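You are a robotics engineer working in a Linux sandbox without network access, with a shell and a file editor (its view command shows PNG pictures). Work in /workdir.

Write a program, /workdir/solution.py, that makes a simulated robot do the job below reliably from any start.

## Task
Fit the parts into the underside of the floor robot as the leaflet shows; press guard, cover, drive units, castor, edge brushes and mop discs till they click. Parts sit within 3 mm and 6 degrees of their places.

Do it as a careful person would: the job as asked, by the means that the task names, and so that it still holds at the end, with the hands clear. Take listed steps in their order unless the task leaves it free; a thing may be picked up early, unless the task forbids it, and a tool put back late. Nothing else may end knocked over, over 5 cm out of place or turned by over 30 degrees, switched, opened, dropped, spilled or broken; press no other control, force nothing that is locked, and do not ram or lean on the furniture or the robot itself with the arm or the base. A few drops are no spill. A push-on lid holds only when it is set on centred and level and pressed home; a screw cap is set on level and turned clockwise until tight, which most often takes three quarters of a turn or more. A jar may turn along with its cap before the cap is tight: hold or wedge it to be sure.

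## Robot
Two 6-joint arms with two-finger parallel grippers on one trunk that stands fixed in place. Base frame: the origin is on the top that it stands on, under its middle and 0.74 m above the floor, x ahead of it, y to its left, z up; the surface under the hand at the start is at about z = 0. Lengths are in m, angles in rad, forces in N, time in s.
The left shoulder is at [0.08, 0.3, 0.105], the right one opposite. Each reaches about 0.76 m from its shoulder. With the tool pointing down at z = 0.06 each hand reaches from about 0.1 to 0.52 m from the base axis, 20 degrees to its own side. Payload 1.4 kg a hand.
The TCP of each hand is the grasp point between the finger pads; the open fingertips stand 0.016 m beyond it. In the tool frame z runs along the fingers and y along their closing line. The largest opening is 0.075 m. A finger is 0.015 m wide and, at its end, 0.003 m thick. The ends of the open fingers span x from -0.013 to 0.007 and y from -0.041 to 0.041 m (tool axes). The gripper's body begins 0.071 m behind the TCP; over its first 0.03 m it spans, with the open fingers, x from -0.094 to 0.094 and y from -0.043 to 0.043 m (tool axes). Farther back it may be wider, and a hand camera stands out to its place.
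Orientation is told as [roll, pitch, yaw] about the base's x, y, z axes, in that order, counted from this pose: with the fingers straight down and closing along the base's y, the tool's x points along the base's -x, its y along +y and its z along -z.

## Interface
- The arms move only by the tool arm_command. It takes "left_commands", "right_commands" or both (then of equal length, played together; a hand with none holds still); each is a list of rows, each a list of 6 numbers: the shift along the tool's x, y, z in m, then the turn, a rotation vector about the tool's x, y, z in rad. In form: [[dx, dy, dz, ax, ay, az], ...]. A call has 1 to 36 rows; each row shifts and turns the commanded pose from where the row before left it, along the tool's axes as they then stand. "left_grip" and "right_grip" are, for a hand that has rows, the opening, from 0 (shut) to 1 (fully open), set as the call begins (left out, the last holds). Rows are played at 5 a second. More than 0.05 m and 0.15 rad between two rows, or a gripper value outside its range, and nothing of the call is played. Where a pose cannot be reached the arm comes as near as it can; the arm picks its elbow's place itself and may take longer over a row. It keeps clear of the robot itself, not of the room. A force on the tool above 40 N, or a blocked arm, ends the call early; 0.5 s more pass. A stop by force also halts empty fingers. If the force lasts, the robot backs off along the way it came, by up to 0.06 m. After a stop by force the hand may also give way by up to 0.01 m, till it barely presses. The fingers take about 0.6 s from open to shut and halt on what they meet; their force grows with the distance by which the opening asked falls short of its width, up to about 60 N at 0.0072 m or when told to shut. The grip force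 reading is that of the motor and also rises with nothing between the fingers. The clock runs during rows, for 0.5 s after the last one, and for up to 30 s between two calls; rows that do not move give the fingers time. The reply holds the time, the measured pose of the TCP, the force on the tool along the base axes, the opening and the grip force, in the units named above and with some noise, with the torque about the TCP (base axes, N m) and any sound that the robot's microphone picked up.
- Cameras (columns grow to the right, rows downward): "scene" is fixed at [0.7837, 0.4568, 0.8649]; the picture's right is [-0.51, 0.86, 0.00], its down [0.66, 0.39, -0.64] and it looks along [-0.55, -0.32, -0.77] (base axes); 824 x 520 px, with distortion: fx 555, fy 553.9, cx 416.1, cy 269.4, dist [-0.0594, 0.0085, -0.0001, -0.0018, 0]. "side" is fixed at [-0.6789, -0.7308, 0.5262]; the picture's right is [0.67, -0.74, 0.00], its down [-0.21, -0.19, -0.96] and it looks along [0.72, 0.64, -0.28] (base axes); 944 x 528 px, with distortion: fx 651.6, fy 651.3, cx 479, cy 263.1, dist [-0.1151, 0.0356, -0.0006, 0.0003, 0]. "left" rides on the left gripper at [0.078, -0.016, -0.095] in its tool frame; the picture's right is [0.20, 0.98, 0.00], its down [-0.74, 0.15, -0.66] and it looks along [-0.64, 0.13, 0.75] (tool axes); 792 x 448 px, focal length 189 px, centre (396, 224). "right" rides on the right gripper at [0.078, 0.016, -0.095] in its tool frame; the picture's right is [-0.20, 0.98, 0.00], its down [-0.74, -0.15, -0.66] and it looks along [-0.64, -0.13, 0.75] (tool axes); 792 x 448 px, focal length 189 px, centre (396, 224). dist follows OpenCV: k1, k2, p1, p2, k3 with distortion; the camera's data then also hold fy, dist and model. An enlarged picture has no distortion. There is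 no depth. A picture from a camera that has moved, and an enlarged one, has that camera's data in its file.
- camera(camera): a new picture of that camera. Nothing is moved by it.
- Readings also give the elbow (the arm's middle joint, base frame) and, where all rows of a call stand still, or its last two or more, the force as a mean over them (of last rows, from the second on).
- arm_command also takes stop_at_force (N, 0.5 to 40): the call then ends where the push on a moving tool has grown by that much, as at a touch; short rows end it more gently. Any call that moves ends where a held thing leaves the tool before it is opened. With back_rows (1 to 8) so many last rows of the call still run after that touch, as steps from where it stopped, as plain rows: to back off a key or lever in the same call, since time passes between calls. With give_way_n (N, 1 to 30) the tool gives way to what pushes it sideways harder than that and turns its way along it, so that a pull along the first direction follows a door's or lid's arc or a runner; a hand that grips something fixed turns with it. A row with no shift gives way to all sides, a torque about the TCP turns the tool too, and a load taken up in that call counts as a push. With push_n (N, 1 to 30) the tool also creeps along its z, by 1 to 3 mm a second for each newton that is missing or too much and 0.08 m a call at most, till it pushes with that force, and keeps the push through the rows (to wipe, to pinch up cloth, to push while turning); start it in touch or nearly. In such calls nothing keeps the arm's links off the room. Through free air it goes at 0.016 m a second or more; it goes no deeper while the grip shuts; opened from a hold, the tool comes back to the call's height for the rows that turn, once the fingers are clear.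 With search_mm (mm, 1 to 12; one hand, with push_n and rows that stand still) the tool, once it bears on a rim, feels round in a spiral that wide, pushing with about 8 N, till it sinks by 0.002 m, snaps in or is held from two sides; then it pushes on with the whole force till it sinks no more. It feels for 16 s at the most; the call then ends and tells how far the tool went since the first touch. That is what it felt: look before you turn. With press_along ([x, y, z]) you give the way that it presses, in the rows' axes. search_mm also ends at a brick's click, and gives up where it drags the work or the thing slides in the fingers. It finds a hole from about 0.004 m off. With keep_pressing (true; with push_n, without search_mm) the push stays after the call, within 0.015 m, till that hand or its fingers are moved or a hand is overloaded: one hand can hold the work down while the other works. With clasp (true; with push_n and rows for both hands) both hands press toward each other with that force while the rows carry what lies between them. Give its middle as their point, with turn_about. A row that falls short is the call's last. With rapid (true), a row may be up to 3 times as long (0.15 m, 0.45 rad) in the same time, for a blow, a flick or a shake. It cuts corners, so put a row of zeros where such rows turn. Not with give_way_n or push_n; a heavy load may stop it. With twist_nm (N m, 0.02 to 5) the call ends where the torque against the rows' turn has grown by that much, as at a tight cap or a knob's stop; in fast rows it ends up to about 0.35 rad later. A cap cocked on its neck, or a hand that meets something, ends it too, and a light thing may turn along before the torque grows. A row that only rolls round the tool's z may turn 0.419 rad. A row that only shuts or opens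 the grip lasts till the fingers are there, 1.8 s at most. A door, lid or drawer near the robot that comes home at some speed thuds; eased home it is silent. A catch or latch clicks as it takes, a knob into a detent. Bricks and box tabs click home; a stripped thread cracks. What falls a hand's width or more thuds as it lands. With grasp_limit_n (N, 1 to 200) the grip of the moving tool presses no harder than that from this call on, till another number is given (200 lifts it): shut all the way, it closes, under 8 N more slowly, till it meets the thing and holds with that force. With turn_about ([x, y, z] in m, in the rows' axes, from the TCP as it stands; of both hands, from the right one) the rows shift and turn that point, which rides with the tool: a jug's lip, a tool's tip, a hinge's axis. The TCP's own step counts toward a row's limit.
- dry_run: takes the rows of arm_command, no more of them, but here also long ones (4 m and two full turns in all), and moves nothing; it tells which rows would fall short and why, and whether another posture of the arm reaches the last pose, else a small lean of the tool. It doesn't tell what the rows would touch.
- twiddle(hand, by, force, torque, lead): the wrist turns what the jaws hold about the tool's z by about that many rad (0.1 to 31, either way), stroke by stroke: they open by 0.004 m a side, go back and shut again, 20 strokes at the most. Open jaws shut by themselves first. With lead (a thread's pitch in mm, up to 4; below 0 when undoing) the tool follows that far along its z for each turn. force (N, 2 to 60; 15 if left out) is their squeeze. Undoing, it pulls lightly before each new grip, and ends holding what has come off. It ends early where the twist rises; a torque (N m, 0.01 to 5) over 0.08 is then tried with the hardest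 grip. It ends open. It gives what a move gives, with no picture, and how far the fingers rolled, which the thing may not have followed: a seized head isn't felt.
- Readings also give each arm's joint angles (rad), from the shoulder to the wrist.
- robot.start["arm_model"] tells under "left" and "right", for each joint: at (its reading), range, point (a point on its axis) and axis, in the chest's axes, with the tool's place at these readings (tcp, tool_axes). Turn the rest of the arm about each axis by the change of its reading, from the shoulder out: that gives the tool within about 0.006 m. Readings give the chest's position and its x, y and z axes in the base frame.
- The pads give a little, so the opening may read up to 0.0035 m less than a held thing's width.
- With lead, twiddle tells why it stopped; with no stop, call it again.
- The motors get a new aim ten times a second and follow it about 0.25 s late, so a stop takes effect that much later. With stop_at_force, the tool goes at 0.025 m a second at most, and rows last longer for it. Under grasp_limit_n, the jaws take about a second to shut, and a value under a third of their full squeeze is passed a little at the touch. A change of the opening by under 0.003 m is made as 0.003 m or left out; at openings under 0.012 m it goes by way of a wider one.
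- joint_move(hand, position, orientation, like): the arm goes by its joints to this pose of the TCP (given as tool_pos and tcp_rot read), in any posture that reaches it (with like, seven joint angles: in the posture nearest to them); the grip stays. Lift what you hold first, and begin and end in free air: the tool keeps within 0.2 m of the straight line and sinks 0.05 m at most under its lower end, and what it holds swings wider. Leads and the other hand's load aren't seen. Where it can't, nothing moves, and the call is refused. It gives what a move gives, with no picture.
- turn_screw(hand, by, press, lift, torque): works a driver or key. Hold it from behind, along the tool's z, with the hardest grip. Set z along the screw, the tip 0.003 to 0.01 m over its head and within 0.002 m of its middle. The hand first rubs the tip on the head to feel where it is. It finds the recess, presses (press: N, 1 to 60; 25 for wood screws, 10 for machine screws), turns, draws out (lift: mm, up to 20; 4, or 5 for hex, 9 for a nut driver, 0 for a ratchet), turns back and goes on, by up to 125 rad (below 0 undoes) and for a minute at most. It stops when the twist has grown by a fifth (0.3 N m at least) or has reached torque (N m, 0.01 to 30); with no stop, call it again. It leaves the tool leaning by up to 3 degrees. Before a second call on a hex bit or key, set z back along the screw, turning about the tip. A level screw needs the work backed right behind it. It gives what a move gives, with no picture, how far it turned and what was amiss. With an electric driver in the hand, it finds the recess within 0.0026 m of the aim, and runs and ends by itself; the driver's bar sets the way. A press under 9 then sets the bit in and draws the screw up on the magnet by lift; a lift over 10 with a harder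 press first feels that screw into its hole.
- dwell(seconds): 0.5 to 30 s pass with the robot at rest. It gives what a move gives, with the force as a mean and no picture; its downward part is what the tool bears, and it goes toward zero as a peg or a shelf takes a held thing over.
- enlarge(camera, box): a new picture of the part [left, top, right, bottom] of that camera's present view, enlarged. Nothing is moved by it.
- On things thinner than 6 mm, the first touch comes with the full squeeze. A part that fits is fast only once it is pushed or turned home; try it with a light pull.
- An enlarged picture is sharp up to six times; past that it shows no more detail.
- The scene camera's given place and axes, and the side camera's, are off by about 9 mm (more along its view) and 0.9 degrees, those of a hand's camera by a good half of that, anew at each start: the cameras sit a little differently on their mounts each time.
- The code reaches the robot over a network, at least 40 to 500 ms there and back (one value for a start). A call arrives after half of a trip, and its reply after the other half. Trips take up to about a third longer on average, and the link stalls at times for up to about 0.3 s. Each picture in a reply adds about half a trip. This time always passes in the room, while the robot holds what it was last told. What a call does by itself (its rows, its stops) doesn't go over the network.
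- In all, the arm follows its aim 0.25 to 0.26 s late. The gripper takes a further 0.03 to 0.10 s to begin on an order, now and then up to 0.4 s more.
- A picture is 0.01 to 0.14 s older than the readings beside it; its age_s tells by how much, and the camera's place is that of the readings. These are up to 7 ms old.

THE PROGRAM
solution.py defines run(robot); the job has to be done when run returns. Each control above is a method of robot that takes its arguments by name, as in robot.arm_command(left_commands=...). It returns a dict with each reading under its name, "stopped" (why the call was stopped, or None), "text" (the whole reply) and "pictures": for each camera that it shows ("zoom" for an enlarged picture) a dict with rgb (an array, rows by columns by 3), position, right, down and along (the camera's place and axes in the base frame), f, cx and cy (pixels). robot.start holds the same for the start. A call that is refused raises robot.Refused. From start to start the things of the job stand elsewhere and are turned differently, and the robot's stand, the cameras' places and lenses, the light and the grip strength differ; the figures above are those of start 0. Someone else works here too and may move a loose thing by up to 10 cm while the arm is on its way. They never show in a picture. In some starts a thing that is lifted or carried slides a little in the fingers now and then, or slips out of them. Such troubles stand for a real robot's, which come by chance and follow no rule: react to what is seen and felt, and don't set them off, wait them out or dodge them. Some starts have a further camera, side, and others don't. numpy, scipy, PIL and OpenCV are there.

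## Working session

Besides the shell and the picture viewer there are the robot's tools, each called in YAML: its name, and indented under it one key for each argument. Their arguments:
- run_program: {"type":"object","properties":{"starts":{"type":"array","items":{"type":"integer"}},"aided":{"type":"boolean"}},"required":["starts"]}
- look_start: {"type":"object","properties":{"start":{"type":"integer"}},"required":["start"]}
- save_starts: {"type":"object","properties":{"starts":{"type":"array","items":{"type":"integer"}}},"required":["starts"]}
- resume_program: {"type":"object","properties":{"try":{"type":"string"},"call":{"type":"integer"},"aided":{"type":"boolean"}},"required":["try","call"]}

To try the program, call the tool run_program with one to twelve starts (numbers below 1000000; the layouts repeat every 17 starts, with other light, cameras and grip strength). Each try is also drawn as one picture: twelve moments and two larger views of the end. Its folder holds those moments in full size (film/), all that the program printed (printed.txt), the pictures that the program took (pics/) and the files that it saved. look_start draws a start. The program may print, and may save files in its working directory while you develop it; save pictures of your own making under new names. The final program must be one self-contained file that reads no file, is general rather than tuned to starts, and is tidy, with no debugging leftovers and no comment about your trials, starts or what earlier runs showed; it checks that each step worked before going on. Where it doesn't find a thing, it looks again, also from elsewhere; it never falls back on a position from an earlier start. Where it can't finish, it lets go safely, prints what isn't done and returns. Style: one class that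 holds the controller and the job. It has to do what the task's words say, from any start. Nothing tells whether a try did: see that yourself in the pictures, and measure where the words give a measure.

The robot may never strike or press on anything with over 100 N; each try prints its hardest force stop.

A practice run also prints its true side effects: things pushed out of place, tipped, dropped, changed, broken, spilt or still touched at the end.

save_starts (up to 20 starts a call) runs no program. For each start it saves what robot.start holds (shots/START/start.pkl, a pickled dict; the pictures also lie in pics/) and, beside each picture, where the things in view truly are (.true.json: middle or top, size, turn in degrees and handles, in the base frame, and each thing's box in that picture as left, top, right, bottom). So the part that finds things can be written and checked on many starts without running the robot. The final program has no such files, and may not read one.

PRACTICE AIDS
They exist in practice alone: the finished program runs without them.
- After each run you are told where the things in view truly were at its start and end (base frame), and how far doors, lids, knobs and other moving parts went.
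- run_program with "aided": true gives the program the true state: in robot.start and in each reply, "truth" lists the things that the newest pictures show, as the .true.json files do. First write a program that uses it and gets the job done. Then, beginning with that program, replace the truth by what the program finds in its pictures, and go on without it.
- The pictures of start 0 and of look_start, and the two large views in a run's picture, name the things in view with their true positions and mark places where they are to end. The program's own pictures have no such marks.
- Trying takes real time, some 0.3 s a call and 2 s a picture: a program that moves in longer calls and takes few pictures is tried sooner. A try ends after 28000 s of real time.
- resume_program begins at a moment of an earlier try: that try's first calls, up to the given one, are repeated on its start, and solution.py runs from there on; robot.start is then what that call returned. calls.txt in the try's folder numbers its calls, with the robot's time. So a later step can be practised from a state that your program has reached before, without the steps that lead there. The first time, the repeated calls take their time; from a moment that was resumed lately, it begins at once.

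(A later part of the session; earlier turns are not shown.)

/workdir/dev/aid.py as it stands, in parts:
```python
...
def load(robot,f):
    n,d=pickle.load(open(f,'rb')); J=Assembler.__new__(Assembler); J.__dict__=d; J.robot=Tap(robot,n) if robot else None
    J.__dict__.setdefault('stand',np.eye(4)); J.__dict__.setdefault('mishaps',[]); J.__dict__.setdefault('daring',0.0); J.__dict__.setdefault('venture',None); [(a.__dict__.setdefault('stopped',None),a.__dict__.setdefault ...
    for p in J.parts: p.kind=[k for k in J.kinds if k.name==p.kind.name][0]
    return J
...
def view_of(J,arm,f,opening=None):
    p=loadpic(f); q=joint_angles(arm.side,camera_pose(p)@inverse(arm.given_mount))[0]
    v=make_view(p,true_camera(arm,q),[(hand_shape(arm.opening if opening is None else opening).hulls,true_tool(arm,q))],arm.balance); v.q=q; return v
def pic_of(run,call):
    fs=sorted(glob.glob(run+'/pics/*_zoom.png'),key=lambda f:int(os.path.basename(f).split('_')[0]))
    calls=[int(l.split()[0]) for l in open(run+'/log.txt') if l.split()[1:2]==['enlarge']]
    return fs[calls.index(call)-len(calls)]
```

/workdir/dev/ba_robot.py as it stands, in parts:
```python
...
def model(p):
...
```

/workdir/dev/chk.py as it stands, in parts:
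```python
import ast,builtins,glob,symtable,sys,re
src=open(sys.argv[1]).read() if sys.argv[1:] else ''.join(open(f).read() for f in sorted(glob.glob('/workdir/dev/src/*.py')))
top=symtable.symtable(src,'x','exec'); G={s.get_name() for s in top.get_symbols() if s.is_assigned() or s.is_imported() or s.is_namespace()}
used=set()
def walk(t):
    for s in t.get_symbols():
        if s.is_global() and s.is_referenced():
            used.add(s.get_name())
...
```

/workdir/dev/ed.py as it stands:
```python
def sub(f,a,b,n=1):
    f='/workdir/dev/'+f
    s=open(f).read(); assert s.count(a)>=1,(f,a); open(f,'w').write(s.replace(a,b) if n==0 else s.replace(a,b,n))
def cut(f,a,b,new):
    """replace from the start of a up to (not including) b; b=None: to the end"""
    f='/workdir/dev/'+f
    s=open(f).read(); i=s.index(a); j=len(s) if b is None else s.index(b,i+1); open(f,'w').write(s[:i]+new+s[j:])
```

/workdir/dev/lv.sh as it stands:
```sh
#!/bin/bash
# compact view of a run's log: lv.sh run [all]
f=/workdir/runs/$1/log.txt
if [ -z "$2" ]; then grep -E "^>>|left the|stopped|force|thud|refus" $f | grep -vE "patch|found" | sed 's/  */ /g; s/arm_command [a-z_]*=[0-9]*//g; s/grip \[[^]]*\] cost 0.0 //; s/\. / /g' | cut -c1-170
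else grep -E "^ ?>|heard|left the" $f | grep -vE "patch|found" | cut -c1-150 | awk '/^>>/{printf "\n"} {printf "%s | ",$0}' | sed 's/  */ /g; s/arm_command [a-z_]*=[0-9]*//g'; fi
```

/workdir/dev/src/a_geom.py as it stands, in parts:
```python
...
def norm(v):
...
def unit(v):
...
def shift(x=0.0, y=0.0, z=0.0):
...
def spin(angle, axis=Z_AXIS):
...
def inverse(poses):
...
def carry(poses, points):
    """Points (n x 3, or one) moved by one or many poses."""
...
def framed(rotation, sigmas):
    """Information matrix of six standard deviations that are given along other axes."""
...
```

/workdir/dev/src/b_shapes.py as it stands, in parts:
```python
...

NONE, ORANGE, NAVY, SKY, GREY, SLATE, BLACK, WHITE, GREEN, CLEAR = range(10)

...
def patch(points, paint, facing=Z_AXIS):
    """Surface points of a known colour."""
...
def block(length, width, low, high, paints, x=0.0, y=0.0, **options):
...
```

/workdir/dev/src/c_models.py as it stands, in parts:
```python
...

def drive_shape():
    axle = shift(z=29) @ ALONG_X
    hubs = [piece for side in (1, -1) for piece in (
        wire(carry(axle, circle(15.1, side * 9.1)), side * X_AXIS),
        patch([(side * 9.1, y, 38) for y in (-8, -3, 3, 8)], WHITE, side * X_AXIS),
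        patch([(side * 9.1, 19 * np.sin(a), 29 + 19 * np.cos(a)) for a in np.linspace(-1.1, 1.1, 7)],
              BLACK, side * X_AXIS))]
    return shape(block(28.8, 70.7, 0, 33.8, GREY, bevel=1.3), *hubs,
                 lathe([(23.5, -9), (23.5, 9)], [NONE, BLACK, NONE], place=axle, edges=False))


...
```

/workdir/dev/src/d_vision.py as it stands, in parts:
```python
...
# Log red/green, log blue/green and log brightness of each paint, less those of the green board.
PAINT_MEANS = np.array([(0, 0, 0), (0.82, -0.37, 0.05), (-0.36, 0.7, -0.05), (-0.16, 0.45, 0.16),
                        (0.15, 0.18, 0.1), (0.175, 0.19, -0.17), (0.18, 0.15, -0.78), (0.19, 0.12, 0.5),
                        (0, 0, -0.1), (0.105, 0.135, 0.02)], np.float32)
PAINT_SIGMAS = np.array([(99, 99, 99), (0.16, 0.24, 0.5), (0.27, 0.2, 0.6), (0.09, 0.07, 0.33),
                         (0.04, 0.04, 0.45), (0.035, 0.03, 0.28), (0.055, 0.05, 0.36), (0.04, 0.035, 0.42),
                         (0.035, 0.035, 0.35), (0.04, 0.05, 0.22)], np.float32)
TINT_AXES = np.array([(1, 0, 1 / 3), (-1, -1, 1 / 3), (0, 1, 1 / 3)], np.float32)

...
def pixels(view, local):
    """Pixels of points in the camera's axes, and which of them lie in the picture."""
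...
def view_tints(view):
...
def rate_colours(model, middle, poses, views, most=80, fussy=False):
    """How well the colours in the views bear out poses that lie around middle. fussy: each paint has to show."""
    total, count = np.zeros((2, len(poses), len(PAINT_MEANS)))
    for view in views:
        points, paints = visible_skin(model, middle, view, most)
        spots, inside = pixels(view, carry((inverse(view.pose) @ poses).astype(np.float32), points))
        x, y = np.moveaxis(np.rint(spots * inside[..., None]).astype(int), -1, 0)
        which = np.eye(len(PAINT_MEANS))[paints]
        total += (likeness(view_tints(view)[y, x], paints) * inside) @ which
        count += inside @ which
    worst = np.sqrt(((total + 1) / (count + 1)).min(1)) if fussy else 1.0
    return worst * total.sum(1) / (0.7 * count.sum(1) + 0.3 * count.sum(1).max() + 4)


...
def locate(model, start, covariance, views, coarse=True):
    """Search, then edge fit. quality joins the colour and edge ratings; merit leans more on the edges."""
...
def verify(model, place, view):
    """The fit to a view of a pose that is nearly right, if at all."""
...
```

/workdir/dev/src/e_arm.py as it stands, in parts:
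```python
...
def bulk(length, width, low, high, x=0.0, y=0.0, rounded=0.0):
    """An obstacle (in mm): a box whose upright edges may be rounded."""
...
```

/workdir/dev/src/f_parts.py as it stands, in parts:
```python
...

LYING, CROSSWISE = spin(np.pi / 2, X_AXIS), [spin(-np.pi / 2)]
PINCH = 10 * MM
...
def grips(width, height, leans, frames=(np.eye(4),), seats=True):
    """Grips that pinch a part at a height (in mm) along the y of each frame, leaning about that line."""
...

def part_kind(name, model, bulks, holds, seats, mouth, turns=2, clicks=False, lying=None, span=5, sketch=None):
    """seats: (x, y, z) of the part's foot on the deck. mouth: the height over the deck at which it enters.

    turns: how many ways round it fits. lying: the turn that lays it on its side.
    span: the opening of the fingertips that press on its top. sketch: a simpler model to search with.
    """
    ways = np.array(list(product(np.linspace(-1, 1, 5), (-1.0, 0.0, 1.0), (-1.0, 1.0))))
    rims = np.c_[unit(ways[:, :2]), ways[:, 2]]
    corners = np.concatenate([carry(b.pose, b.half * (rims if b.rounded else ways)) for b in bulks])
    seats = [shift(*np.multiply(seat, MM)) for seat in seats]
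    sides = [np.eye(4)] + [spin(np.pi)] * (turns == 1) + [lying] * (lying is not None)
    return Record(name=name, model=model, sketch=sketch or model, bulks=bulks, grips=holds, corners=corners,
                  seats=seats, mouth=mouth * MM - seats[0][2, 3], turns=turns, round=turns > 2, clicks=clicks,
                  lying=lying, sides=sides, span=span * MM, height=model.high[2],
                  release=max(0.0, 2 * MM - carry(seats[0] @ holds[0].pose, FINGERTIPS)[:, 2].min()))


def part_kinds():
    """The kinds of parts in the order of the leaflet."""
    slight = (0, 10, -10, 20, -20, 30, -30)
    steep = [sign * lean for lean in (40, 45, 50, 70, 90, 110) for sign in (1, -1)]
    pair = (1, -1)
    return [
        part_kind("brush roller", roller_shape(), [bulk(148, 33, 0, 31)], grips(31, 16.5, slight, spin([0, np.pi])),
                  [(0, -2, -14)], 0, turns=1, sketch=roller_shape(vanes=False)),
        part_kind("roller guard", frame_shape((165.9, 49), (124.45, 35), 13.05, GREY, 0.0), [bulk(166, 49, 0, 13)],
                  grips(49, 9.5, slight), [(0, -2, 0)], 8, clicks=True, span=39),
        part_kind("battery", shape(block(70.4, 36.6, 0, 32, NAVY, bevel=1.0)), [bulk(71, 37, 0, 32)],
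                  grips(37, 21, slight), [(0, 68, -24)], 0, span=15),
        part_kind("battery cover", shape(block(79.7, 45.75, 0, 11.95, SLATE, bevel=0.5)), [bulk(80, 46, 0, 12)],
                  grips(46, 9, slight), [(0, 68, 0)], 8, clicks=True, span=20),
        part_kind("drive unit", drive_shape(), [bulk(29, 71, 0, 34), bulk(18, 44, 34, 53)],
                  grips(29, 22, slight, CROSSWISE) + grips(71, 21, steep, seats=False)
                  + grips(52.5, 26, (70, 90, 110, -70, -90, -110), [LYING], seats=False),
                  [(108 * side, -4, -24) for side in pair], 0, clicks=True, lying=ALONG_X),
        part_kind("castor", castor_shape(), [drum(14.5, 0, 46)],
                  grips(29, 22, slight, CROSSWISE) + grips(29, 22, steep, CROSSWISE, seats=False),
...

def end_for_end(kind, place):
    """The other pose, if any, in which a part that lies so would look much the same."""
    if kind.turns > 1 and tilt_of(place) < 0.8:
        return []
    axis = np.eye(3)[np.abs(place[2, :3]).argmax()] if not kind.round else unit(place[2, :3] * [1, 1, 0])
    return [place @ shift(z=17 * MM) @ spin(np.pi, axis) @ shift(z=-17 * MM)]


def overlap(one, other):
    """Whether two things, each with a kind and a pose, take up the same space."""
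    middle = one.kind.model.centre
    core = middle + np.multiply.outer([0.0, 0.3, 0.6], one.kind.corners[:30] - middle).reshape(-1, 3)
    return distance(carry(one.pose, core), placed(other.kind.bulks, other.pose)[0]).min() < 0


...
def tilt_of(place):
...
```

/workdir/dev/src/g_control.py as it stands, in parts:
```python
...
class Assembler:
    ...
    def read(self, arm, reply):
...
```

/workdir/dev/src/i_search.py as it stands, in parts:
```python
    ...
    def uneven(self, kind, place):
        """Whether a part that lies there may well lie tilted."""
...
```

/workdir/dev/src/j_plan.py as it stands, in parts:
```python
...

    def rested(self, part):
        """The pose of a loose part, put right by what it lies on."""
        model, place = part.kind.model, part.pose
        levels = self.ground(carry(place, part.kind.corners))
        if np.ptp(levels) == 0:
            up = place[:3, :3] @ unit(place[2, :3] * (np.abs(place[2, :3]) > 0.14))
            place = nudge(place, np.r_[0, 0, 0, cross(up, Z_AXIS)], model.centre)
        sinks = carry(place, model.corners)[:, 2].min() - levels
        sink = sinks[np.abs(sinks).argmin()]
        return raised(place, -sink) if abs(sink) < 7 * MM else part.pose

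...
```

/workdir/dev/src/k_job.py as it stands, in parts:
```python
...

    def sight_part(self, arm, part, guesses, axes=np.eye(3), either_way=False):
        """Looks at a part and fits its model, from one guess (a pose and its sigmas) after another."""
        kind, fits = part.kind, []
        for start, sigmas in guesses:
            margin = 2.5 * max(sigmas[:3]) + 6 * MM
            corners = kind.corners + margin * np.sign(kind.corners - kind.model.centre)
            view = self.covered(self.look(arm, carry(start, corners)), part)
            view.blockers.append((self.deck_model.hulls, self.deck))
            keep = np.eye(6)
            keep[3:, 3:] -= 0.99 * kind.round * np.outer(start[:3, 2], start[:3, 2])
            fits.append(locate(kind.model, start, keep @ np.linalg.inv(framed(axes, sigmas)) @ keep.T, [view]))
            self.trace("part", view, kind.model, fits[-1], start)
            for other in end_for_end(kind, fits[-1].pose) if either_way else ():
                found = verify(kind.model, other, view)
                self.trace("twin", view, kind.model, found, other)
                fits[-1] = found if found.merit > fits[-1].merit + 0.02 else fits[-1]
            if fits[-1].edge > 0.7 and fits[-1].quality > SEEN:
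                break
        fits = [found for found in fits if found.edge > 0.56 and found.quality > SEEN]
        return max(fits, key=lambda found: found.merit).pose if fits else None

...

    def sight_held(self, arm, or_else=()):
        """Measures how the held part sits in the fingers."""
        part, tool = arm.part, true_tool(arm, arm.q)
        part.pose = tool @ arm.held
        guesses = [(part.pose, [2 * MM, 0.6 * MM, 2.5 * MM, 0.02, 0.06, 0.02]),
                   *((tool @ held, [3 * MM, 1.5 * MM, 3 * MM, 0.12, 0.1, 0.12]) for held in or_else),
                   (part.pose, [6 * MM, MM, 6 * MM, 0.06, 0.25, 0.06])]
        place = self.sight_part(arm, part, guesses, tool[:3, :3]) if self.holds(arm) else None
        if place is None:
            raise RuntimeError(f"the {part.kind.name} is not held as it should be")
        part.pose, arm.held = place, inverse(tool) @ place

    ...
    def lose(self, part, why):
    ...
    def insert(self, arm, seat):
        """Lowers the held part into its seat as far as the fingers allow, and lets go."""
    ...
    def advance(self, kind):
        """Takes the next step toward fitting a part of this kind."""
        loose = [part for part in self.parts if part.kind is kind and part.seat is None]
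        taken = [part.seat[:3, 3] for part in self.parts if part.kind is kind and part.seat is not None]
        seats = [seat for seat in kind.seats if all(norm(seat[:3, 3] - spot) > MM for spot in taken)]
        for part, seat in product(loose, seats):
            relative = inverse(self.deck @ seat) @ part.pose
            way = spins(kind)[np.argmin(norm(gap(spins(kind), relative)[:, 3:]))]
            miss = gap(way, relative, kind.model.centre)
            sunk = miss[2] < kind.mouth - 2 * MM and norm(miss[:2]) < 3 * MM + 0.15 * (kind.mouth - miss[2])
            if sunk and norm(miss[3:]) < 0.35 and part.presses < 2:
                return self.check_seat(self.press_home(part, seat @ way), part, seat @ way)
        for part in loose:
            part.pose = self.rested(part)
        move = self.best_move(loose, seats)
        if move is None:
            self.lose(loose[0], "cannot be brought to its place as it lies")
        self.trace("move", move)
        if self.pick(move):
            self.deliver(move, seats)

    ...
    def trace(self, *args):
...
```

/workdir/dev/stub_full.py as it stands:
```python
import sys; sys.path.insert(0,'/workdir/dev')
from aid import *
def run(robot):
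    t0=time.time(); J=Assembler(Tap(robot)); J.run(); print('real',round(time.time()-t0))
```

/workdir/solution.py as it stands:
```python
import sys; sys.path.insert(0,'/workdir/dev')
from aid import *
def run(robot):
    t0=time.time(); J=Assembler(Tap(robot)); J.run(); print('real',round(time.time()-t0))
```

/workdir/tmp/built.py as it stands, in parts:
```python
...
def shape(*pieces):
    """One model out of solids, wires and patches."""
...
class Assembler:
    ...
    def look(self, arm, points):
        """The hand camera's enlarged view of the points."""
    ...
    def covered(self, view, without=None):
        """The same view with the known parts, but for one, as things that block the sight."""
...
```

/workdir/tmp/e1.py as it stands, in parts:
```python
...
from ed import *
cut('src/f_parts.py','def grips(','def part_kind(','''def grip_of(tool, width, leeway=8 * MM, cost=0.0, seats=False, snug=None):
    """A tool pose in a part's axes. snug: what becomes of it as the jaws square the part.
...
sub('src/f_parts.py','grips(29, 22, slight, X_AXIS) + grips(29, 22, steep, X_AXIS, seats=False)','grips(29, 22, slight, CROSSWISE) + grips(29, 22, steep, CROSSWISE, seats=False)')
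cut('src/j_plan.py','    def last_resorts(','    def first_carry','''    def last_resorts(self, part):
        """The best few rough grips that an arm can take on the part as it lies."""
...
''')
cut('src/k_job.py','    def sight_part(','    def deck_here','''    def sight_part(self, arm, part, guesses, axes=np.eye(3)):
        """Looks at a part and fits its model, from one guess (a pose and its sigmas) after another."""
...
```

View /workdir/tmp/m.png

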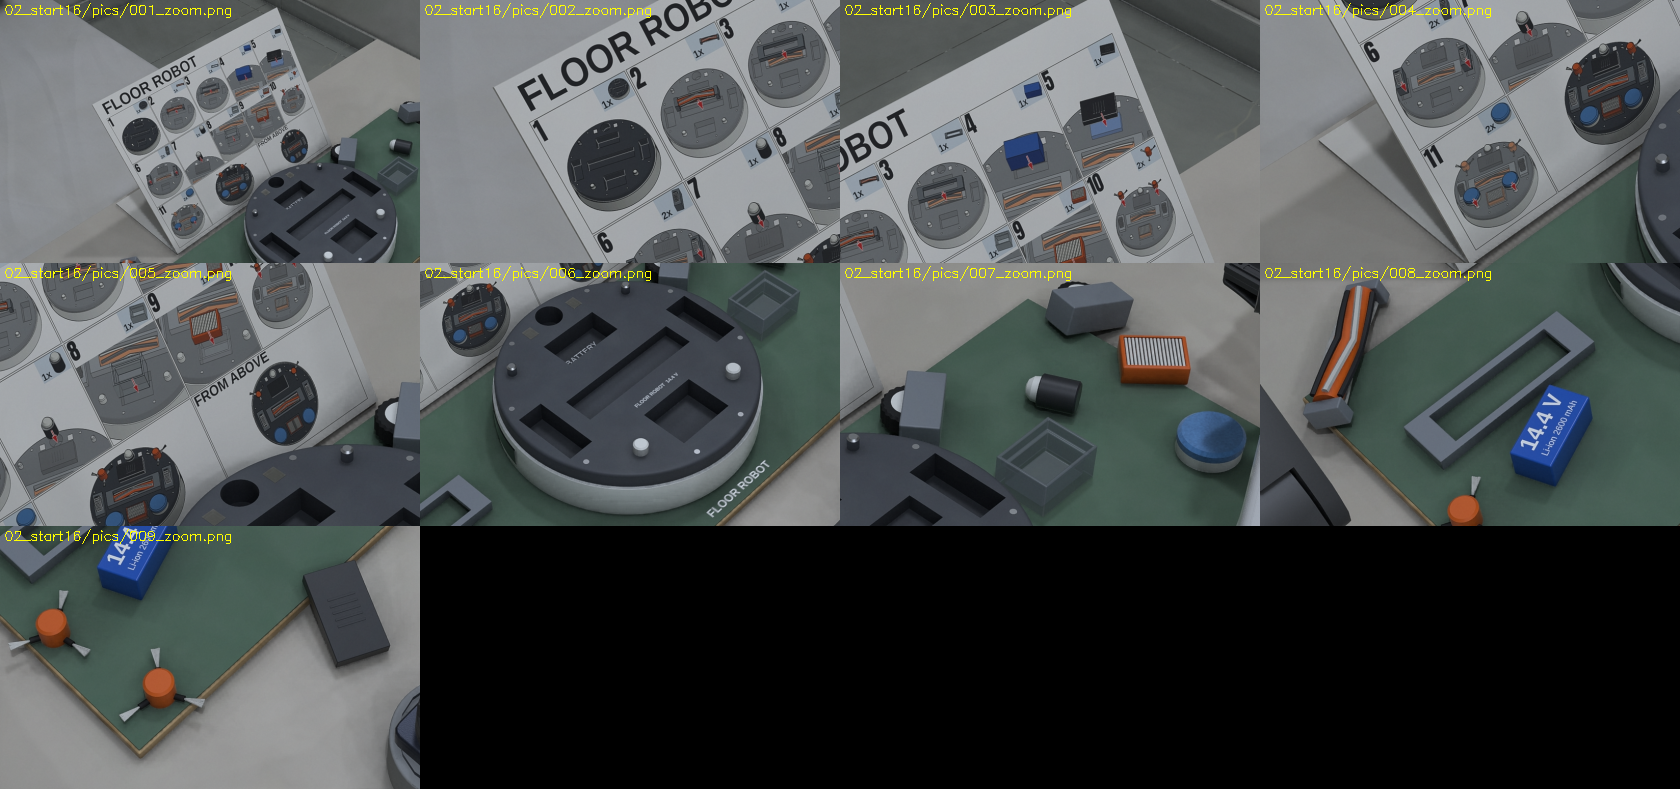

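```bash
cd /workdir; cat > dev/stat1.py <<'E'
import glob,re,sys,collections,numpy as np
D=collections.defaultdict(list)
for f in glob.glob('/workdir/runs/%s/log.txt'%sys.argv[1]):
    k=None
    for l in open(f):
        m=re.match(r'>> \d+ (.*) (left|right) grip',l)
        if m: k=m.group(1)
        m=re.match(r'\s+part q (\S+) c (\S+) e (\S+)',l)
        if m and k: D[k].append([float(x) for x in m.groups()])
for k,v in D.items():
    v=np.array(v); print(f'{k:14s}',len(v),'edge',np.percentile(v[:,2],[5,10,25,50,75]).round(2),'col',np.percentile(v[:,1],[10,50]).round(2),'q',np.percentile(v[:,0],[10,50]).round(2))
E
python dev/stat1.py '028_start1[46][2-8]'; grep -h "^real" runs/028*/printed.txt; tail -n1 runs/028_start142/calls.txt
```

```text
brush roller   58 edge [0.74 0.75 0.77 0.79 0.8 ] col [0.45 0.54] q [0.53 0.57]
roller guard   49 edge [0.89 0.91 0.92 0.93 0.94] col [0.66 0.74] q [0.74 0.8 ]
battery        54 edge [0.9  0.9  0.92 0.92 0.93] col [0.33 0.38] q [0.53 0.57]
battery cover  77 edge [0.79 0.81 0.83 0.86 0.9 ] col [0.19 0.32] q [0.36 0.49]
drive unit     197 edge [0.79 0.87 0.88 0.9  0.92] col [0.42 0.61] q [0.56 0.7 ]
castor         106 edge [0.89 0.9  0.91 0.92 0.93] col [0.48 0.7 ] q [0.62 0.76]
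dust box       46 edge [0.81 0.82 0.85 0.91 0.94] col [0.45 0.54] q [0.58 0.65]
filter         50 edge [0.9  0.91 0.91 0.92 0.93] col [0.43 0.52] q [0.61 0.66]
edge brush     95 edge [0.84 0.86 0.88 0.9  0.92] col [0.32 0.53] q [0.51 0.65]
mop disc       96 edge [0.89 0.9  0.91 0.93 0.94] col [0.49 0.64] q [0.65 0.74]
real 1135
real 1109
real 1190
real 1110
real 1078
real 1201
real 1045
real 1067
real 1226
800 1709.8 s arm_command
```

```bash
cd /workdir; cat > dev/stat2.py <<'E'
import glob,re,sys,collections,numpy as np
for f in sorted(sum([glob.glob('/workdir/runs/%s/log.txt'%a) for a in sys.argv[1:]],[])):
    k=None; seq=[]
    def flush():
        if len(seq)>1 and any(np.hypot(*s[3:5])>3 or np.hypot(*s[:2])>2.5 for s in seq): print(f.split('/')[3],k,' -> '.join(' '.join('%.0f'%x for x in s) for s in seq))
    for l in open(f):
        m=re.match(r'>> \d+ (.*) (left|right) grip',l)
        if m: flush(); k=m.group(1); seq=[]
        m=re.match(r' > \d+ seated \[(.*)\]',l)
        if m: seq.append(np.array(m.group(1).split(),float))
    flush()
E
python dev/stat2.py '025*' '026*' '028*'; grep -c "seated" runs/028*/log.txt; dev/lv.sh 026_start149 | head -30
```

```text
028_start148 battery cover -2 2 3 -3 0 0 -> -0 0 -0 0 -0 0
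028_start161 battery -1 0 13 1 -6 -0 -> 1 1 19 -2 -19 0 -> 1 2 17 -3 -17 1
runs/028_start142/log.txt:16
runs/028_start148/log.txt:17
runs/028_start152/log.txt:17
runs/028_start161/log.txt:5
runs/028_start162/log.txt:16
runs/028_start163/log.txt:17
runs/028_start164/log.txt:16
runs/028_start167/log.txt:16
runs/028_start168/log.txt:16
>> 126 brush roller left total 1.2 from [491 530 13.] tilt 1 to seat
>> 157 roller guard left total 1.1 from [395 438 12.] tilt 0 to seat
>> 193 battery left total 1.1 from [303 412 12.] tilt 0 to seat
>> 229 battery cover left total 1.1 from [111 482 0.] tilt 0 to seat
>> 269 drive unit right total 5.5 from [ 373 -100 26.] tilt 90 to [107 57 14.] tilt 90
>> 289 drive unit left grip [ 8 0 -5 39 39 84.] cost 0.4 total 4.4 from [107 57 14.] tilt 90 to [240 480 12.] tilt 0
>> 321 drive unit left total 1.1 from [240 480 12.] tilt 0 to seat
>> 363 drive unit right total 6.4 from [494 -50 28.] tilt 90 to [146 160 14.] tilt 90
>> 368 drive unit right grip [ 9 0 -8 54 54 78.] cost 0.4 total 6.9 from [499 -35 26.] tilt 90 to [ 283 -257 14.] tilt 90
>> 392 drive unit right grip [ -8 0 -5 -39 -39 84.] cost 0.4 total 4.5 from [ 283 -257 14.] tilt 90 to [210 -80 12.] tilt 0
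>> 409 drive unit right grip [ -9 0 4 -41 -40 83.] cost 0.4 total 3.5 from [ 286 -251 60.] tilt 91 to [120 120 0.] tilt 0
>> 418 drive unit left total 1.1 from [120 120 0.] tilt 0 to seat
>> 462 castor right total 3.8 from [ 466 -120 26.] tilt 90 to [120 -80 0.] tilt 0
>> 483 castor left total 1.3 from [120 -80 0.] tilt 0 to seat
>> 543 dust box left total 1.3 from [318 -39 12.] tilt 0 to seat
>> 580 filter right total 2.8 from [ 307 -178 12.] tilt 0 to seat
>> 618 edge brush left total 1.1 from [214 367 12.] tilt 1 to seat
>> 664 edge brush left total 1.3 from [317 518 12.] tilt 0 to seat
>> 705 mop disc left total 1.1 from [241 -24 12.] tilt 0 to seat
>> 743 mop disc left total 1.2 from [ 174 -134 12.] tilt 2 to seat
```

```bash
cd /workdir; cat > dev/t_label.py <<'E'
import sys; sys.path.insert(0,'/workdir/dev')
from aid import *
import re
tiles=[]
for n in (142,148,152,162,163,164,167,168):
    run=f'runs/028_start{n}'; L=open(run+'/log.txt').read().split('\n')
    i=[k for k,l in enumerate(L) if re.match(r'>> \d+ battery (left|right)',l)][0]
    c=int(L[i].split()[1]); J=load(None,f'{run}/c{c}.pkl'); arm=J.arms[L[i].split()[3]=='right']
    call=[int(l.split()[0]) for l in L[i:] if l.split()[1:2]==['enlarge']][0]
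    v=view_of(J,arm,pic_of(run,call),0.053); p=[p for p in J.parts if p.kind.name=='battery'][0]
    f=locate(p.kind.model,p.pose,np.diag([4*MM]*3+[.03,.03,.08])**2,[v])
    g=np.stack(np.meshgrid(np.linspace(-35,35,141),np.linspace(-18,18,73)),-1); P=np.dstack([g,np.full(g.shape[:2],32)])*MM
    s=pixels(v,carry(inverse(v.pose)@f.pose,P.reshape(-1,3)))[0].reshape(73,141,2).astype(np.float32)
    T=cv2.remap(view_tints(v),s,None,cv2.INTER_LINEAR); im=cv2.remap(v.image,s,None,cv2.INTER_LINEAR)[::-1]
    tiles.append(cv2.resize(im,None,fx=3,fy=3))
    t=T.reshape(-1,3); o=np.argsort(t[:,1]-t[:,0]); print(n,round(f.edge,2),*[t[o[int(a*len(o)):int((a+.05)*len(o))]].mean(0).round(2) for a in (0,.08,.16,.5,.9)])
cv2.imwrite('tmp/m.png',np.vstack([np.hstack(tiles[:4]),np.hstack(tiles[4:])])[...,::-1])
E
python dev/t_label.py
```

```text
142 0.94 [0.19 0.17 0.79] [0.07 0.36 0.46] [-0.04  0.53  0.28] [-0.48  0.83 -0.2 ] [-1.01  0.91 -0.62]
148 0.93 [0.19 0.17 0.67] [0.07 0.35 0.39] [-0.05  0.49  0.13] [-0.53  0.84 -0.29] [-1.    0.9  -0.51]
152 0.91 [0.18 0.17 0.55] [0.08 0.34 0.29] [-0.04  0.48  0.03] [-0.58  0.85 -0.44] [-0.94  0.91 -0.62]
162 0.92 [0.19 0.16 0.63] [0.12 0.32 0.4 ] [0.   0.45 0.15] [-0.55  0.84 -0.33] [-1.04  0.91 -0.57]
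163 0.93 [0.18 0.17 0.73] [0.07 0.36 0.47] [-0.09  0.52  0.12] [-0.63  0.88 -0.26] [-0.97  0.92 -0.45]
164 0.94 [0.19 0.15 0.64] [0.09 0.34 0.39] [-0.07  0.5   0.04] [-0.69  0.86 -0.41] [-1.05  0.9  -0.57]
167 0.93 [0.18 0.15 0.52] [0.09 0.33 0.36] [-0.02  0.49  0.14] [-0.63  0.85 -0.45] [-1.04  0.9  -0.6 ]
168 0.91 [0.19 0.15 0.7 ] [0.11 0.32 0.47] [-0.02  0.46  0.16] [-0.56  0.84 -0.26] [-1.03  0.9  -0.49]
```

View /workdir/tmp/m.png

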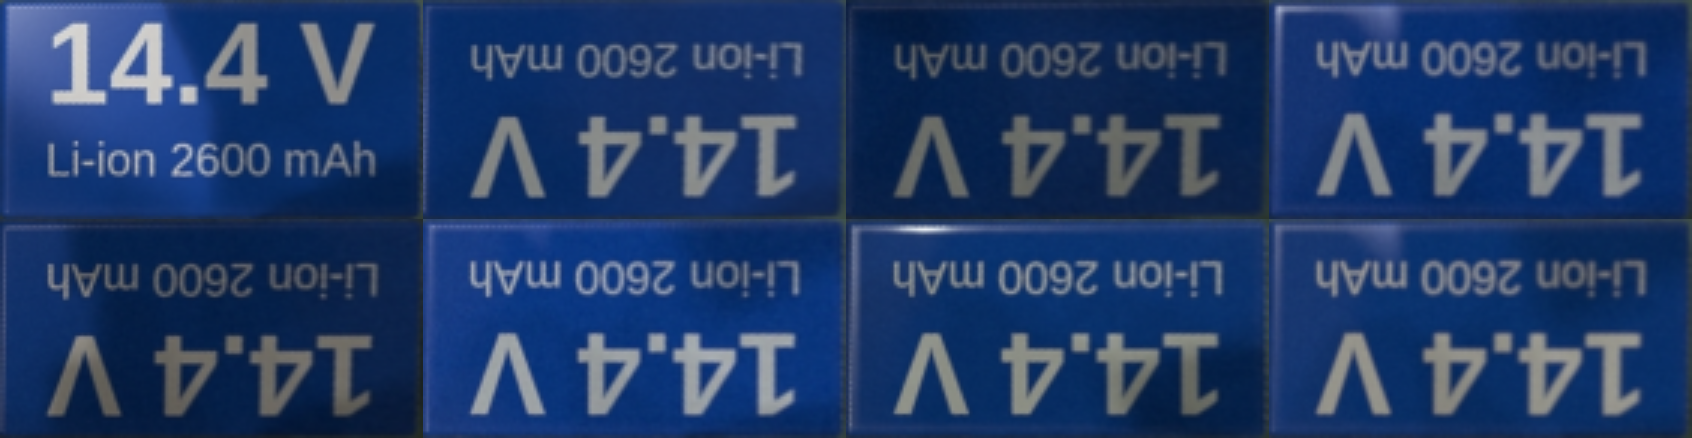

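```bash
cd /workdir/dev; cat > /tmp/e.py <<'E'
from ed import *
sub('src/b_shapes.py','WHITE, GREEN, CLEAR = range(10)','WHITE, GREEN, CLEAR, PRINT = range(11)')
sub('src/d_vision.py','(-0.36, 0.7, -0.05)','(-0.5, 0.79, -0.25)')
sub('src/d_vision.py','(0.27, 0.2, 0.6)','(0.3, 0.16, 0.55)')
sub('src/d_vision.py','(0.105, 0.135, 0.02)], np','(0.105, 0.135, 0.02), (0.12, 0.27, 0.45)], np')
sub('src/d_vision.py','(0.04, 0.05, 0.22)], np.float32)\n','(0.04, 0.05, 0.22), (0.09, 0.12, 0.4)], np.float32)\nPAINT_COVERS = np.where(np.arange(len(PAINT_MEANS)) == PRINT, 0.2, 1.0)\n')
sub('src/d_vision.py','    worst = np.sqrt(','    total = np.minimum(total / PAINT_COVERS, count)\n    worst = np.sqrt(')
sub('src/c_models.py','def drive_shape():','''def battery_shape():
    return shape(block(70.4, 36.6, 0, 32, NAVY, bevel=1.0),
                 patch([(x, y, 32) for x in np.linspace(-26, 26, 16) for y in (-8.5, 8.5)], PRINT))


def drive_shape():''')
sub('src/f_parts.py','''shape(block(70.4, 36.6, 0, 32, NAVY, bevel=1.0)), [bulk(71, 37, 0, 32)],
                  grips(37, 21, slight), [(0, 68, -24)], 0, span=15),''','''battery_shape(), [bulk(71, 37, 0, 32)],
                  grips(37, 21, slight) + grips(70.5, 16, all_round, CROSSWISE, seats=False),
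                  [(0, 68, -24)], 0, span=15, lying=LYING, rolls=True),''')
sub('src/f_parts.py','    pair = (1, -1)\n','    all_round = steep + [sign * lean for lean in (130, 135, 140, 165) for sign in (1, -1)]\n    pair = (1, -1)\n')
sub('src/f_parts.py','lying=None, span=5, sketch=None):','lying=None, rolls=False, span=5,\n              sketch=None):')
sub('src/f_parts.py','lying: the turn that lays it on its side.\n','lying: the turn that lays it on its side. rolls: all its sides look alike.\n')
sub('src/f_parts.py','[lying] * (lying is not None)\n','[lying] * (lying is not None) + [UPENDED] * rolls\n')
sub('src/f_parts.py','lying=lying, sides=sides,','lying=lying, rolls=rolls, sides=sides,')
sub('src/f_parts.py','LYING, CROSSWISE = spin(np.pi / 2, X_AXIS), [','LYING, UPENDED, CROSSWISE = spin(np.pi / 2, X_AXIS), spin(np.pi, X_AXIS), [')
cut('src/f_parts.py','def end_for_end','def overlap','''def look_alikes(kind, place):
    """The other poses, if any, in which a part that lies so would look much the same."""
    axis = np.eye(3)[np.abs(place[2, :3]).argmax()] if not kind.round else unit(place[2, :3] * [1, 1, 0])
    turns = [spin(np.pi, axis)] * int(kind.turns == 1 or tilt_of(place) > 0.8)
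    turns = [LYING, UPENDED, inverse(LYING)] if kind.rolls else turns
    return [place @ shift(z=16.5 * MM) @ turn @ shift(z=-16.5 * MM) for turn in turns]


''')
sub('src/i_search.py','end_for_end','look_alikes')
cut('src/k_job.py','    def sight_part','    def sight_held','''    def sight_part(self, arm, part, guesses, axes=np.eye(3), any_way=False):
        """Looks at a part and fits its model, from one guess (a pose and its sigmas) after another."""
        kind, best = part.kind, Record(pose=None, merit=0.0, edge=0.0)
        for start, sigmas in guesses:
            margin = 2.5 * max(sigmas[:3]) + 6 * MM
            corners = kind.corners + margin * np.sign(kind.corners - kind.model.centre)
            view = self.covered(self.look(arm, carry(start, corners)), part)
            view.blockers.append((self.deck_model.hulls, self.deck))
            keep = np.eye(6)
            keep[3:, 3:] -= 0.99 * kind.round * np.outer(start[:3, 2], start[:3, 2])
            fits = [locate(kind.model, start, keep @ np.linalg.inv(framed(axes, sigmas)) @ keep.T, [view])]
            fits += [verify(kind.model, other, view) for other in look_alikes(kind, fits[0].pose) if any_way]
            for found in fits: self.trace("part" if found is fits[0] else "twin", view, kind.model, found, start)
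            for found in fits:
                if found.edge > 0.56 and found.quality > SEEN and found.merit > 1.05 * best.merit:
                    best = found
            if best.edge > kind.model.clear_edge:
                break
        return best.pose

    def sight_loose(self, arm, part, doubt):
        tilt = 0.07 if self.uneven(part.kind, part.pose) else 0.025
        sigmas = doubt * np.array([4 * MM, 4 * MM, 2.5 * MM, tilt, tilt, 0.08])
        guesses = [(part.pose, sigmas), (self.rested(part, 0.35), sigmas * [3, 3, 1, 1, 1, 3]), (part.pose, 2.5 * sigmas)]
        place = self.sight_part(arm, part, guesses, any_way=doubt >= 1)
        if place is None:
            self.lose(part, "is not where it was")
        part.pose = place

'''.replace('kind.model.clear_edge','0.85'))
sub('src/j_plan.py','def rested(self, part):\n        """The pose of a loose part, put right by what it lies on."""','def rested(self, part, slant=0.14):\n        """The pose of a loose part, put right by what it lies on unless it slants more than that."""')
sub('src/j_plan.py','> 0.14))','> slant))')
sub('src/k_job.py','if sunk and norm(miss[3:]) < 0.35 and part.presses < 2:','if sunk and norm(miss[3:]) < (0.25 if kind.clicks else 0.09) and part.presses < 2:')
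E
python /tmp/e.py; grep -n "end_for_end\|either_way" src/* *.py; python chk.py; sed -n 1,60p t2.py
```

```text
src/f_parts.py:112:def end_for_end(kind, place):
src/i_search.py:43:        places = [place] + end_for_end(kind, place)
src/k_job.py:4:    def sight_part(self, arm, part, guesses, axes=np.eye(3), either_way=False):
src/k_job.py:16:            for other in end_for_end(kind, fits[-1].pose) if either_way else ():
src/k_job.py:28:        place = self.sight_part(arm, part, [(part.pose, each) for each in sigmas], either_way=doubt >= 1)
e.py:10:                 for each in [place] + end_for_end(kind, place)]
e.py:12:''','''        places = [place] + end_for_end(kind, place)
t.py:13:v=view_of(J,arm,pic_of('runs/026_start142',402),0.075); f=locate(part.kind.model,part.pose,np.diag([.004]*3+[.03,.03,.08])**2,[v]); g=verify(part.kind.model,end_for_end(part.kind,f.pose)[0],v)
unknown attrs set() unused {'Assembler', 'misfit', 'section'} lines 1959 long 12
from surv import *
import sys
for run in sys.argv[1:]:
    n=int(run.split('start')[1]); J,D=patch_data(run); P=[Record(kind=k,pose=None,seat=None) for k in J.kinds for _ in k.seats]; B=J.board; adopt(J,all_truth(n)); TP=J.parts; J.parts=P; J.board=B
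    t0=time.time(); F=[]; order=J.patches(); D.sort(key=lambda d:np.argmin([norm(d[0]-m) for m in order])); done=None
    for i,(m,vs) in enumerate(D):
        vs=vs[:2]
        for v in vs: v.blockers.append((J.deck_model.hulls,J.deck))
        J.recognise(J.patch_spots(m,False),vs,P,F)
        for v in vs: v.cache.clear()
        A=J.allot(P,F)
        if len(A)==13 and min(f.quality for _,f in A)>SURE: break
    out=[]
    for p in TP:
        k=p.kind; g=[f for _,f in A if f.kind is k and norm(gap(f.pose,p.pose,k.model.centre)[:3])<.014]
        out.append(f'{k.name[-6:]} {g[0].quality:.2f}' if g else k.name+' MISS')
    bad=sorted([(round(float(f.quality),2),f.kind.name) for f in F if not any(f.kind is p.kind and norm(gap(f.pose,p.pose,f.kind.model.centre)[:3])<.03 for p in TP)])[::-1][:3]
    print(n,'time',round(time.time()-t0),'patches',i+1,len(F),*sorted(out),bad)Traceback (most recent call last):
  File "/tmp/e.py", line 1, in <module>
    from ed import *
ModuleNotFoundError: No module named 'ed'
```

```bash
cd /workdir/dev; sed -i 's/1.05 \* best/1.035 * best/' /tmp/e.py; cp /tmp/e.py e.py; python e.py; python chk.py; cd ..; cat > dev/t.py <<'E'
import sys; sys.path.insert(0,'/workdir/dev')
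from aid import *
import re
class R:
    pass
def offline(run,c,call,opening,name,armn=None,prior=None):
    J=load(None,f'{run}/c{c}.pkl'); arm=J.arms[armn]
    v=view_of(J,arm,pic_of(run,call),opening); p=[p for p in J.parts if p.kind.name==name][0]
    J.look=lambda a,pts:v
    out=[]
    J.trace=lambda tag,view,model,f,start: out.append(f'{tag} e{f.edge:.2f} c{f.colour:.2f} m{f.merit:.2f} t{np.degrees(tilt_of(f.pose)):.0f}')
    p.pose=J.rested(p); J.sight_loose(arm,p,1.0); print(run[-3:],' | '.join(out),'=>',round(np.degrees(tilt_of(p.pose))))
offline('runs/028_start161',378,382,0.053,'battery',1)
for c,call in ((513,None),(553,None),(579,None)):
    L=open('runs/028_start161/log.txt').read().split('\n'); call=[int(l.split()[0]) for l in L if l.split()[1:2]==['enlarge'] and int(l.split()[0])>c][0]
    offline('runs/028_start161',c,call,0.053,'battery',1)
for n in (142,148,152,162,163,164,167,168):
    run=f'runs/028_start{n}'; L=open(run+'/log.txt').read().split('\n')
    i=[k for k,l in enumerate(L) if re.match(r'>> \d+ battery (left|right)',l)][0]
    call=[int(l.split()[0]) for l in L[i:] if l.split()[1:2]==['enlarge']][0]
    offline(run,int(L[i].split()[1]),call,0.053,'battery',int(L[i].split()[3]=='right'))
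E
python dev/t.py
```

```text
unknown attrs set() unused {'misfit', 'Assembler', 'section'} lines 1969 long 13
161 part e0.82 c0.61 m0.52 t13 | twin e0.76 c0.37 m0.35 t72 | twin e0.80 c0.42 m0.42 t167 | twin e0.75 c0.37 m0.34 t108 | part e0.84 c0.62 m0.55 t4 | twin e0.79 c0.25 m0.31 t91 | twin e0.92 c0.46 m0.57 t176 | twin e0.55 c0.32 m0.17 t88 | part e0.82 c0.61 m0.52 t10 | twin e0.67 c0.36 m0.27 t80 | twin e0.81 c0.43 m0.43 t170 | twin e0.60 c0.40 m0.23 t98 => 4
161 part e0.53 c0.56 m0.21 t3 | twin e0.76 c0.64 m0.46 t91 | twin e0.59 c0.79 m0.31 t180 | twin e0.76 c0.64 m0.46 t89 | part e0.53 c0.56 m0.21 t3 | twin e0.76 c0.64 m0.46 t91 | twin e0.59 c0.79 m0.31 t180 | twin e0.76 c0.64 m0.46 t89 | part e0.70 c0.54 m0.36 t6 | twin e0.87 c0.64 m0.61 t88 | twin e0.60 c0.76 m0.31 t172 | twin e0.85 c0.64 m0.58 t92 => 88
161 part e0.71 c0.62 m0.40 t2 | twin e0.93 c0.78 m0.76 t91 | twin e0.72 c0.85 m0.47 t177 | twin e0.93 c0.78 m0.76 t89 => 91
161 part e0.77 c0.61 m0.46 t2 | twin e0.95 c0.75 m0.77 t91 | twin e0.77 c0.86 m0.55 t178 | twin e0.95 c0.75 m0.77 t89 => 91
142 part e0.94 c0.68 m0.73 t1 | twin e0.63 c0.37 m0.24 t92 | twin e0.94 c0.54 m0.65 t179 | twin e0.63 c0.38 m0.25 t89 => 1
148 part e0.93 c0.72 m0.74 t1 | twin e0.71 c0.40 m0.32 t94 | twin e0.94 c0.65 m0.71 t178 | twin e0.71 c0.41 m0.32 t86 => 1
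152 part e0.91 c0.70 m0.69 t2 | twin e0.77 c0.52 m0.43 t92 | twin e0.91 c0.62 m0.65 t178 | twin e0.77 c0.52 m0.43 t88 => 2
162 part e0.92 c0.64 m0.68 t2 | twin e0.77 c0.37 m0.36 t89 | twin e0.92 c0.46 m0.58 t178 | twin e0.79 c0.33 m0.35 t91 => 2
163 part e0.93 c0.62 m0.68 t1 | twin e0.74 c0.37 m0.34 t93 | twin e0.94 c0.51 m0.63 t179 | twin e0.74 c0.37 m0.33 t87 => 1
164 part e0.94 c0.64 m0.71 t1 | twin e0.70 c0.34 m0.29 t92 | twin e0.94 c0.46 m0.60 t179 | twin e0.72 c0.37 m0.31 t88 => 1
167 part e0.94 c0.64 m0.70 t1 | twin e0.70 c0.39 m0.31 t91 | twin e0.94 c0.48 m0.61 t179 | twin e0.67 c0.32 m0.26 t91 => 1
168 part e0.94 c0.65 m0.71 t1 | twin e0.70 c0.47 m0.34 t84 | twin e0.94 c0.48 m0.62 t179 | twin e0.66 c0.38 m0.27 t96 => 1
```

```bash
cd /workdir/dev; cat > e.py <<'E'
from ed import *
sub('src/f_parts.py','"""The other poses, if any, in which a part that lies so would look much the same."""','"""The pose and those in which a part would look much the same."""')
sub('src/f_parts.py','    return [place @ shift(z=16.5','    return [place] + [place @ shift(z=16.5')
sub('src/i_search.py','places = [place] + look_alikes','places = look_alikes')
cut('src/c_models.py','def battery_shape','def drive_shape','''def battery_shape():
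    label = np.array(list(product(np.linspace(-26, 26, 16), (-8.5, 8.5), [0])))
    return shape(block(70.4, 36.6, 0, 32, NAVY, bevel=1.0), patch(label + [0, 0, 32], PRINT), patch(label, NAVY, -Z_AXIS))


''')
E
python e.py; cd ..; python dev/t.py | cut -c1-330; python dev/t2.py runs/01*_start{0,2} 2>&1 | tail -3; cat dev/surv.py | head -20
```

```text
161 part e0.82 c0.61 m0.52 t13 | twin e0.81 c0.61 m0.51 t14 | twin e0.76 c0.37 m0.35 t72 | twin e0.80 c0.39 m0.40 t167 | twin e0.75 c0.37 m0.34 t108 | part e0.84 c0.62 m0.55 t4 | twin e0.92 c0.63 m0.67 t4 | twin e0.79 c0.25 m0.31 t91 | twin e0.92 c0.41 m0.54 t176 | twin e0.55 c0.32 m0.17 t88 => 4
161 part e0.53 c0.56 m0.21 t3 | twin e0.59 c0.56 m0.26 t1 | twin e0.76 c0.64 m0.46 t91 | twin e0.59 c0.80 m0.31 t180 | twin e0.76 c0.64 m0.46 t89 | part e0.53 c0.56 m0.21 t3 | twin e0.59 c0.56 m0.26 t1 | twin e0.76 c0.64 m0.46 t91 | twin e0.59 c0.80 m0.31 t180 | twin e0.76 c0.64 m0.46 t89 | part e0.70 c0.54 m0.36 t6 | twin e0.59
161 part e0.71 c0.62 m0.40 t2 | twin e0.72 c0.62 m0.40 t3 | twin e0.93 c0.78 m0.76 t91 | twin e0.72 c0.86 m0.48 t177 | twin e0.93 c0.78 m0.76 t89 => 91
161 part e0.77 c0.61 m0.46 t2 | twin e0.77 c0.62 m0.47 t2 | twin e0.95 c0.75 m0.77 t91 | twin e0.77 c0.87 m0.55 t178 | twin e0.95 c0.75 m0.77 t89 => 91
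142 part e0.94 c0.68 m0.73 t1 | twin e0.94 c0.68 m0.73 t1 | twin e0.63 c0.37 m0.24 t92 | twin e0.94 c0.50 m0.63 t179 | twin e0.63 c0.38 m0.25 t89 => 1
148 part e0.93 c0.72 m0.74 t1 | twin e0.93 c0.72 m0.74 t2 | twin e0.71 c0.40 m0.32 t94 | twin e0.94 c0.55 m0.65 t178 | twin e0.71 c0.41 m0.32 t86 => 1
152 part e0.91 c0.70 m0.69 t2 | twin e0.91 c0.71 m0.70 t2 | twin e0.77 c0.52 m0.43 t92 | twin e0.91 c0.54 m0.61 t178 | twin e0.77 c0.52 m0.43 t88 => 2
162 part e0.92 c0.64 m0.68 t2 | twin e0.92 c0.63 m0.67 t2 | twin e0.77 c0.37 m0.36 t89 | twin e0.92 c0.45 m0.57 t178 | twin e0.79 c0.33 m0.35 t91 => 2
163 part e0.93 c0.62 m0.68 t1 | twin e0.94 c0.63 m0.69 t1 | twin e0.74 c0.37 m0.34 t93 | twin e0.94 c0.46 m0.60 t179 | twin e0.74 c0.37 m0.33 t87 => 1
164 part e0.94 c0.64 m0.71 t1 | twin e0.94 c0.64 m0.71 t1 | twin e0.70 c0.34 m0.29 t92 | twin e0.94 c0.44 m0.59 t179 | twin e0.72 c0.37 m0.31 t88 => 1
167 part e0.94 c0.64 m0.70 t1 | twin e0.94 c0.64 m0.70 t1 | twin e0.70 c0.39 m0.31 t91 | twin e0.94 c0.43 m0.58 t179 | twin e0.67 c0.32 m0.26 t91 => 1
168 part e0.94 c0.65 m0.71 t1 | twin e0.94 c0.65 m0.71 t1 | twin e0.70 c0.47 m0.34 t84 | twin e0.94 c0.44 m0.59 t179 | twin e0.66 c0.38 m0.27 t96 => 1
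    n,d=pickle.load(open(f,'rb')); J=Assembler.__new__(Assembler); J.__dict__=d; J.robot=Tap(robot,n) if robot else None
                    ~~~~^^^^^^^^
FileNotFoundError: [Errno 2] No such file or directory: 'runs/011_start0/prep.pkl'
from aid import *
def patch_data(run):
    J=load(None,run+'/prep.pkl'); out=[]
    for m,recs in pickle.load(open(run+'/views.pkl','rb')):
        vs=[]
        for r in recs:
            p=loadpic(pic_of(run,r['call'])); vs.append(make_view(p,r['pose'],[(hand_shape(.075).hulls,r['tool'])],r['balance']))
        out.append((m,vs))
    return J,out
```

```bash
cd /workdir; ls runs/*/views.pkl; python dev/t2.py $(ls runs/*/views.pkl | xargs -n1 dirname | head -4) 2>&1 | cut -c1-400
```

```text
runs/021_start103/views.pkl
runs/021_start104/views.pkl
runs/021_start106/views.pkl
runs/022_start102/views.pkl
runs/022_start107/views.pkl
103 time 81 patches 14 157  brush 0.58  brush 0.64  cover 0.70  guard 0.81 attery 0.65 castor 0.69 e unit 0.72 e unit 0.78 filter 0.70 p disc 0.69 p disc 0.69 roller 0.43 st box 0.68 [(0.36, 'drive unit'), (0.35, 'battery cover'), (0.33, 'drive unit')]
104 time 61 patches 14 118  brush 0.70  cover 0.72  guard 0.73 attery 0.67 castor 0.74 e unit 0.58 e unit 0.64 edge brush MISS filter 0.64 p disc 0.62 p disc 0.71 roller 0.50 st box 0.72 [(0.38, 'battery cover'), (0.29, 'battery cover'), (0.28, 'battery cover')]
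106 time 108 patches 14 239  brush 0.67  brush 0.75  cover 0.74  guard 0.78 attery 0.60 castor 0.71 e unit 0.56 e unit 0.68 filter 0.61 p disc 0.66 p disc 0.72 roller 0.55 st box 0.65 [(0.44, 'drive unit'), (0.43, 'drive unit'), (0.43, 'battery cover')]
102 time 60 patches 10 121  brush 0.64  brush 0.72  cover 0.73  guard 0.76 attery 0.67 castor 0.65 e unit 0.60 e unit 0.64 filter 0.69 p disc 0.69 p disc 0.70 roller 0.58 st box 0.69 [(0.29, 'drive unit'), (0.28, 'drive unit'), (0.28, 'drive unit')]xargs: dirname: terminated by signal 13
```

```bash
cd /workdir; tail -3 tmp/mem.txt; free -m; df -h /workdir | tail -1; du -sh runs; cmp solution.py dev/stub_full.py; python -c "
print([(n,n%17) for n in (161,170,171,173,174,175,176,177,178,179)])"
```

```text
489
490
350
               total        used        free      shared  buff/cache   available
Mem:            3984         350        3401          13         487        3634
Swap:              0           0           0
/dev/vda        252G  7.0G   75G   9% /
5.1G	runs
[(161, 8), (170, 0), (171, 1), (173, 3), (174, 4), (175, 5), (176, 6), (177, 7), (178, 8), (179, 9)]
```

```bash
cd /workdir; sort -n tmp/mem.txt | tail -1; (for i in $(seq 300); do free -m | awk '/Mem/{print $3}'; sleep 6; done > tmp/mem.txt &)
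```

```text
1630
```

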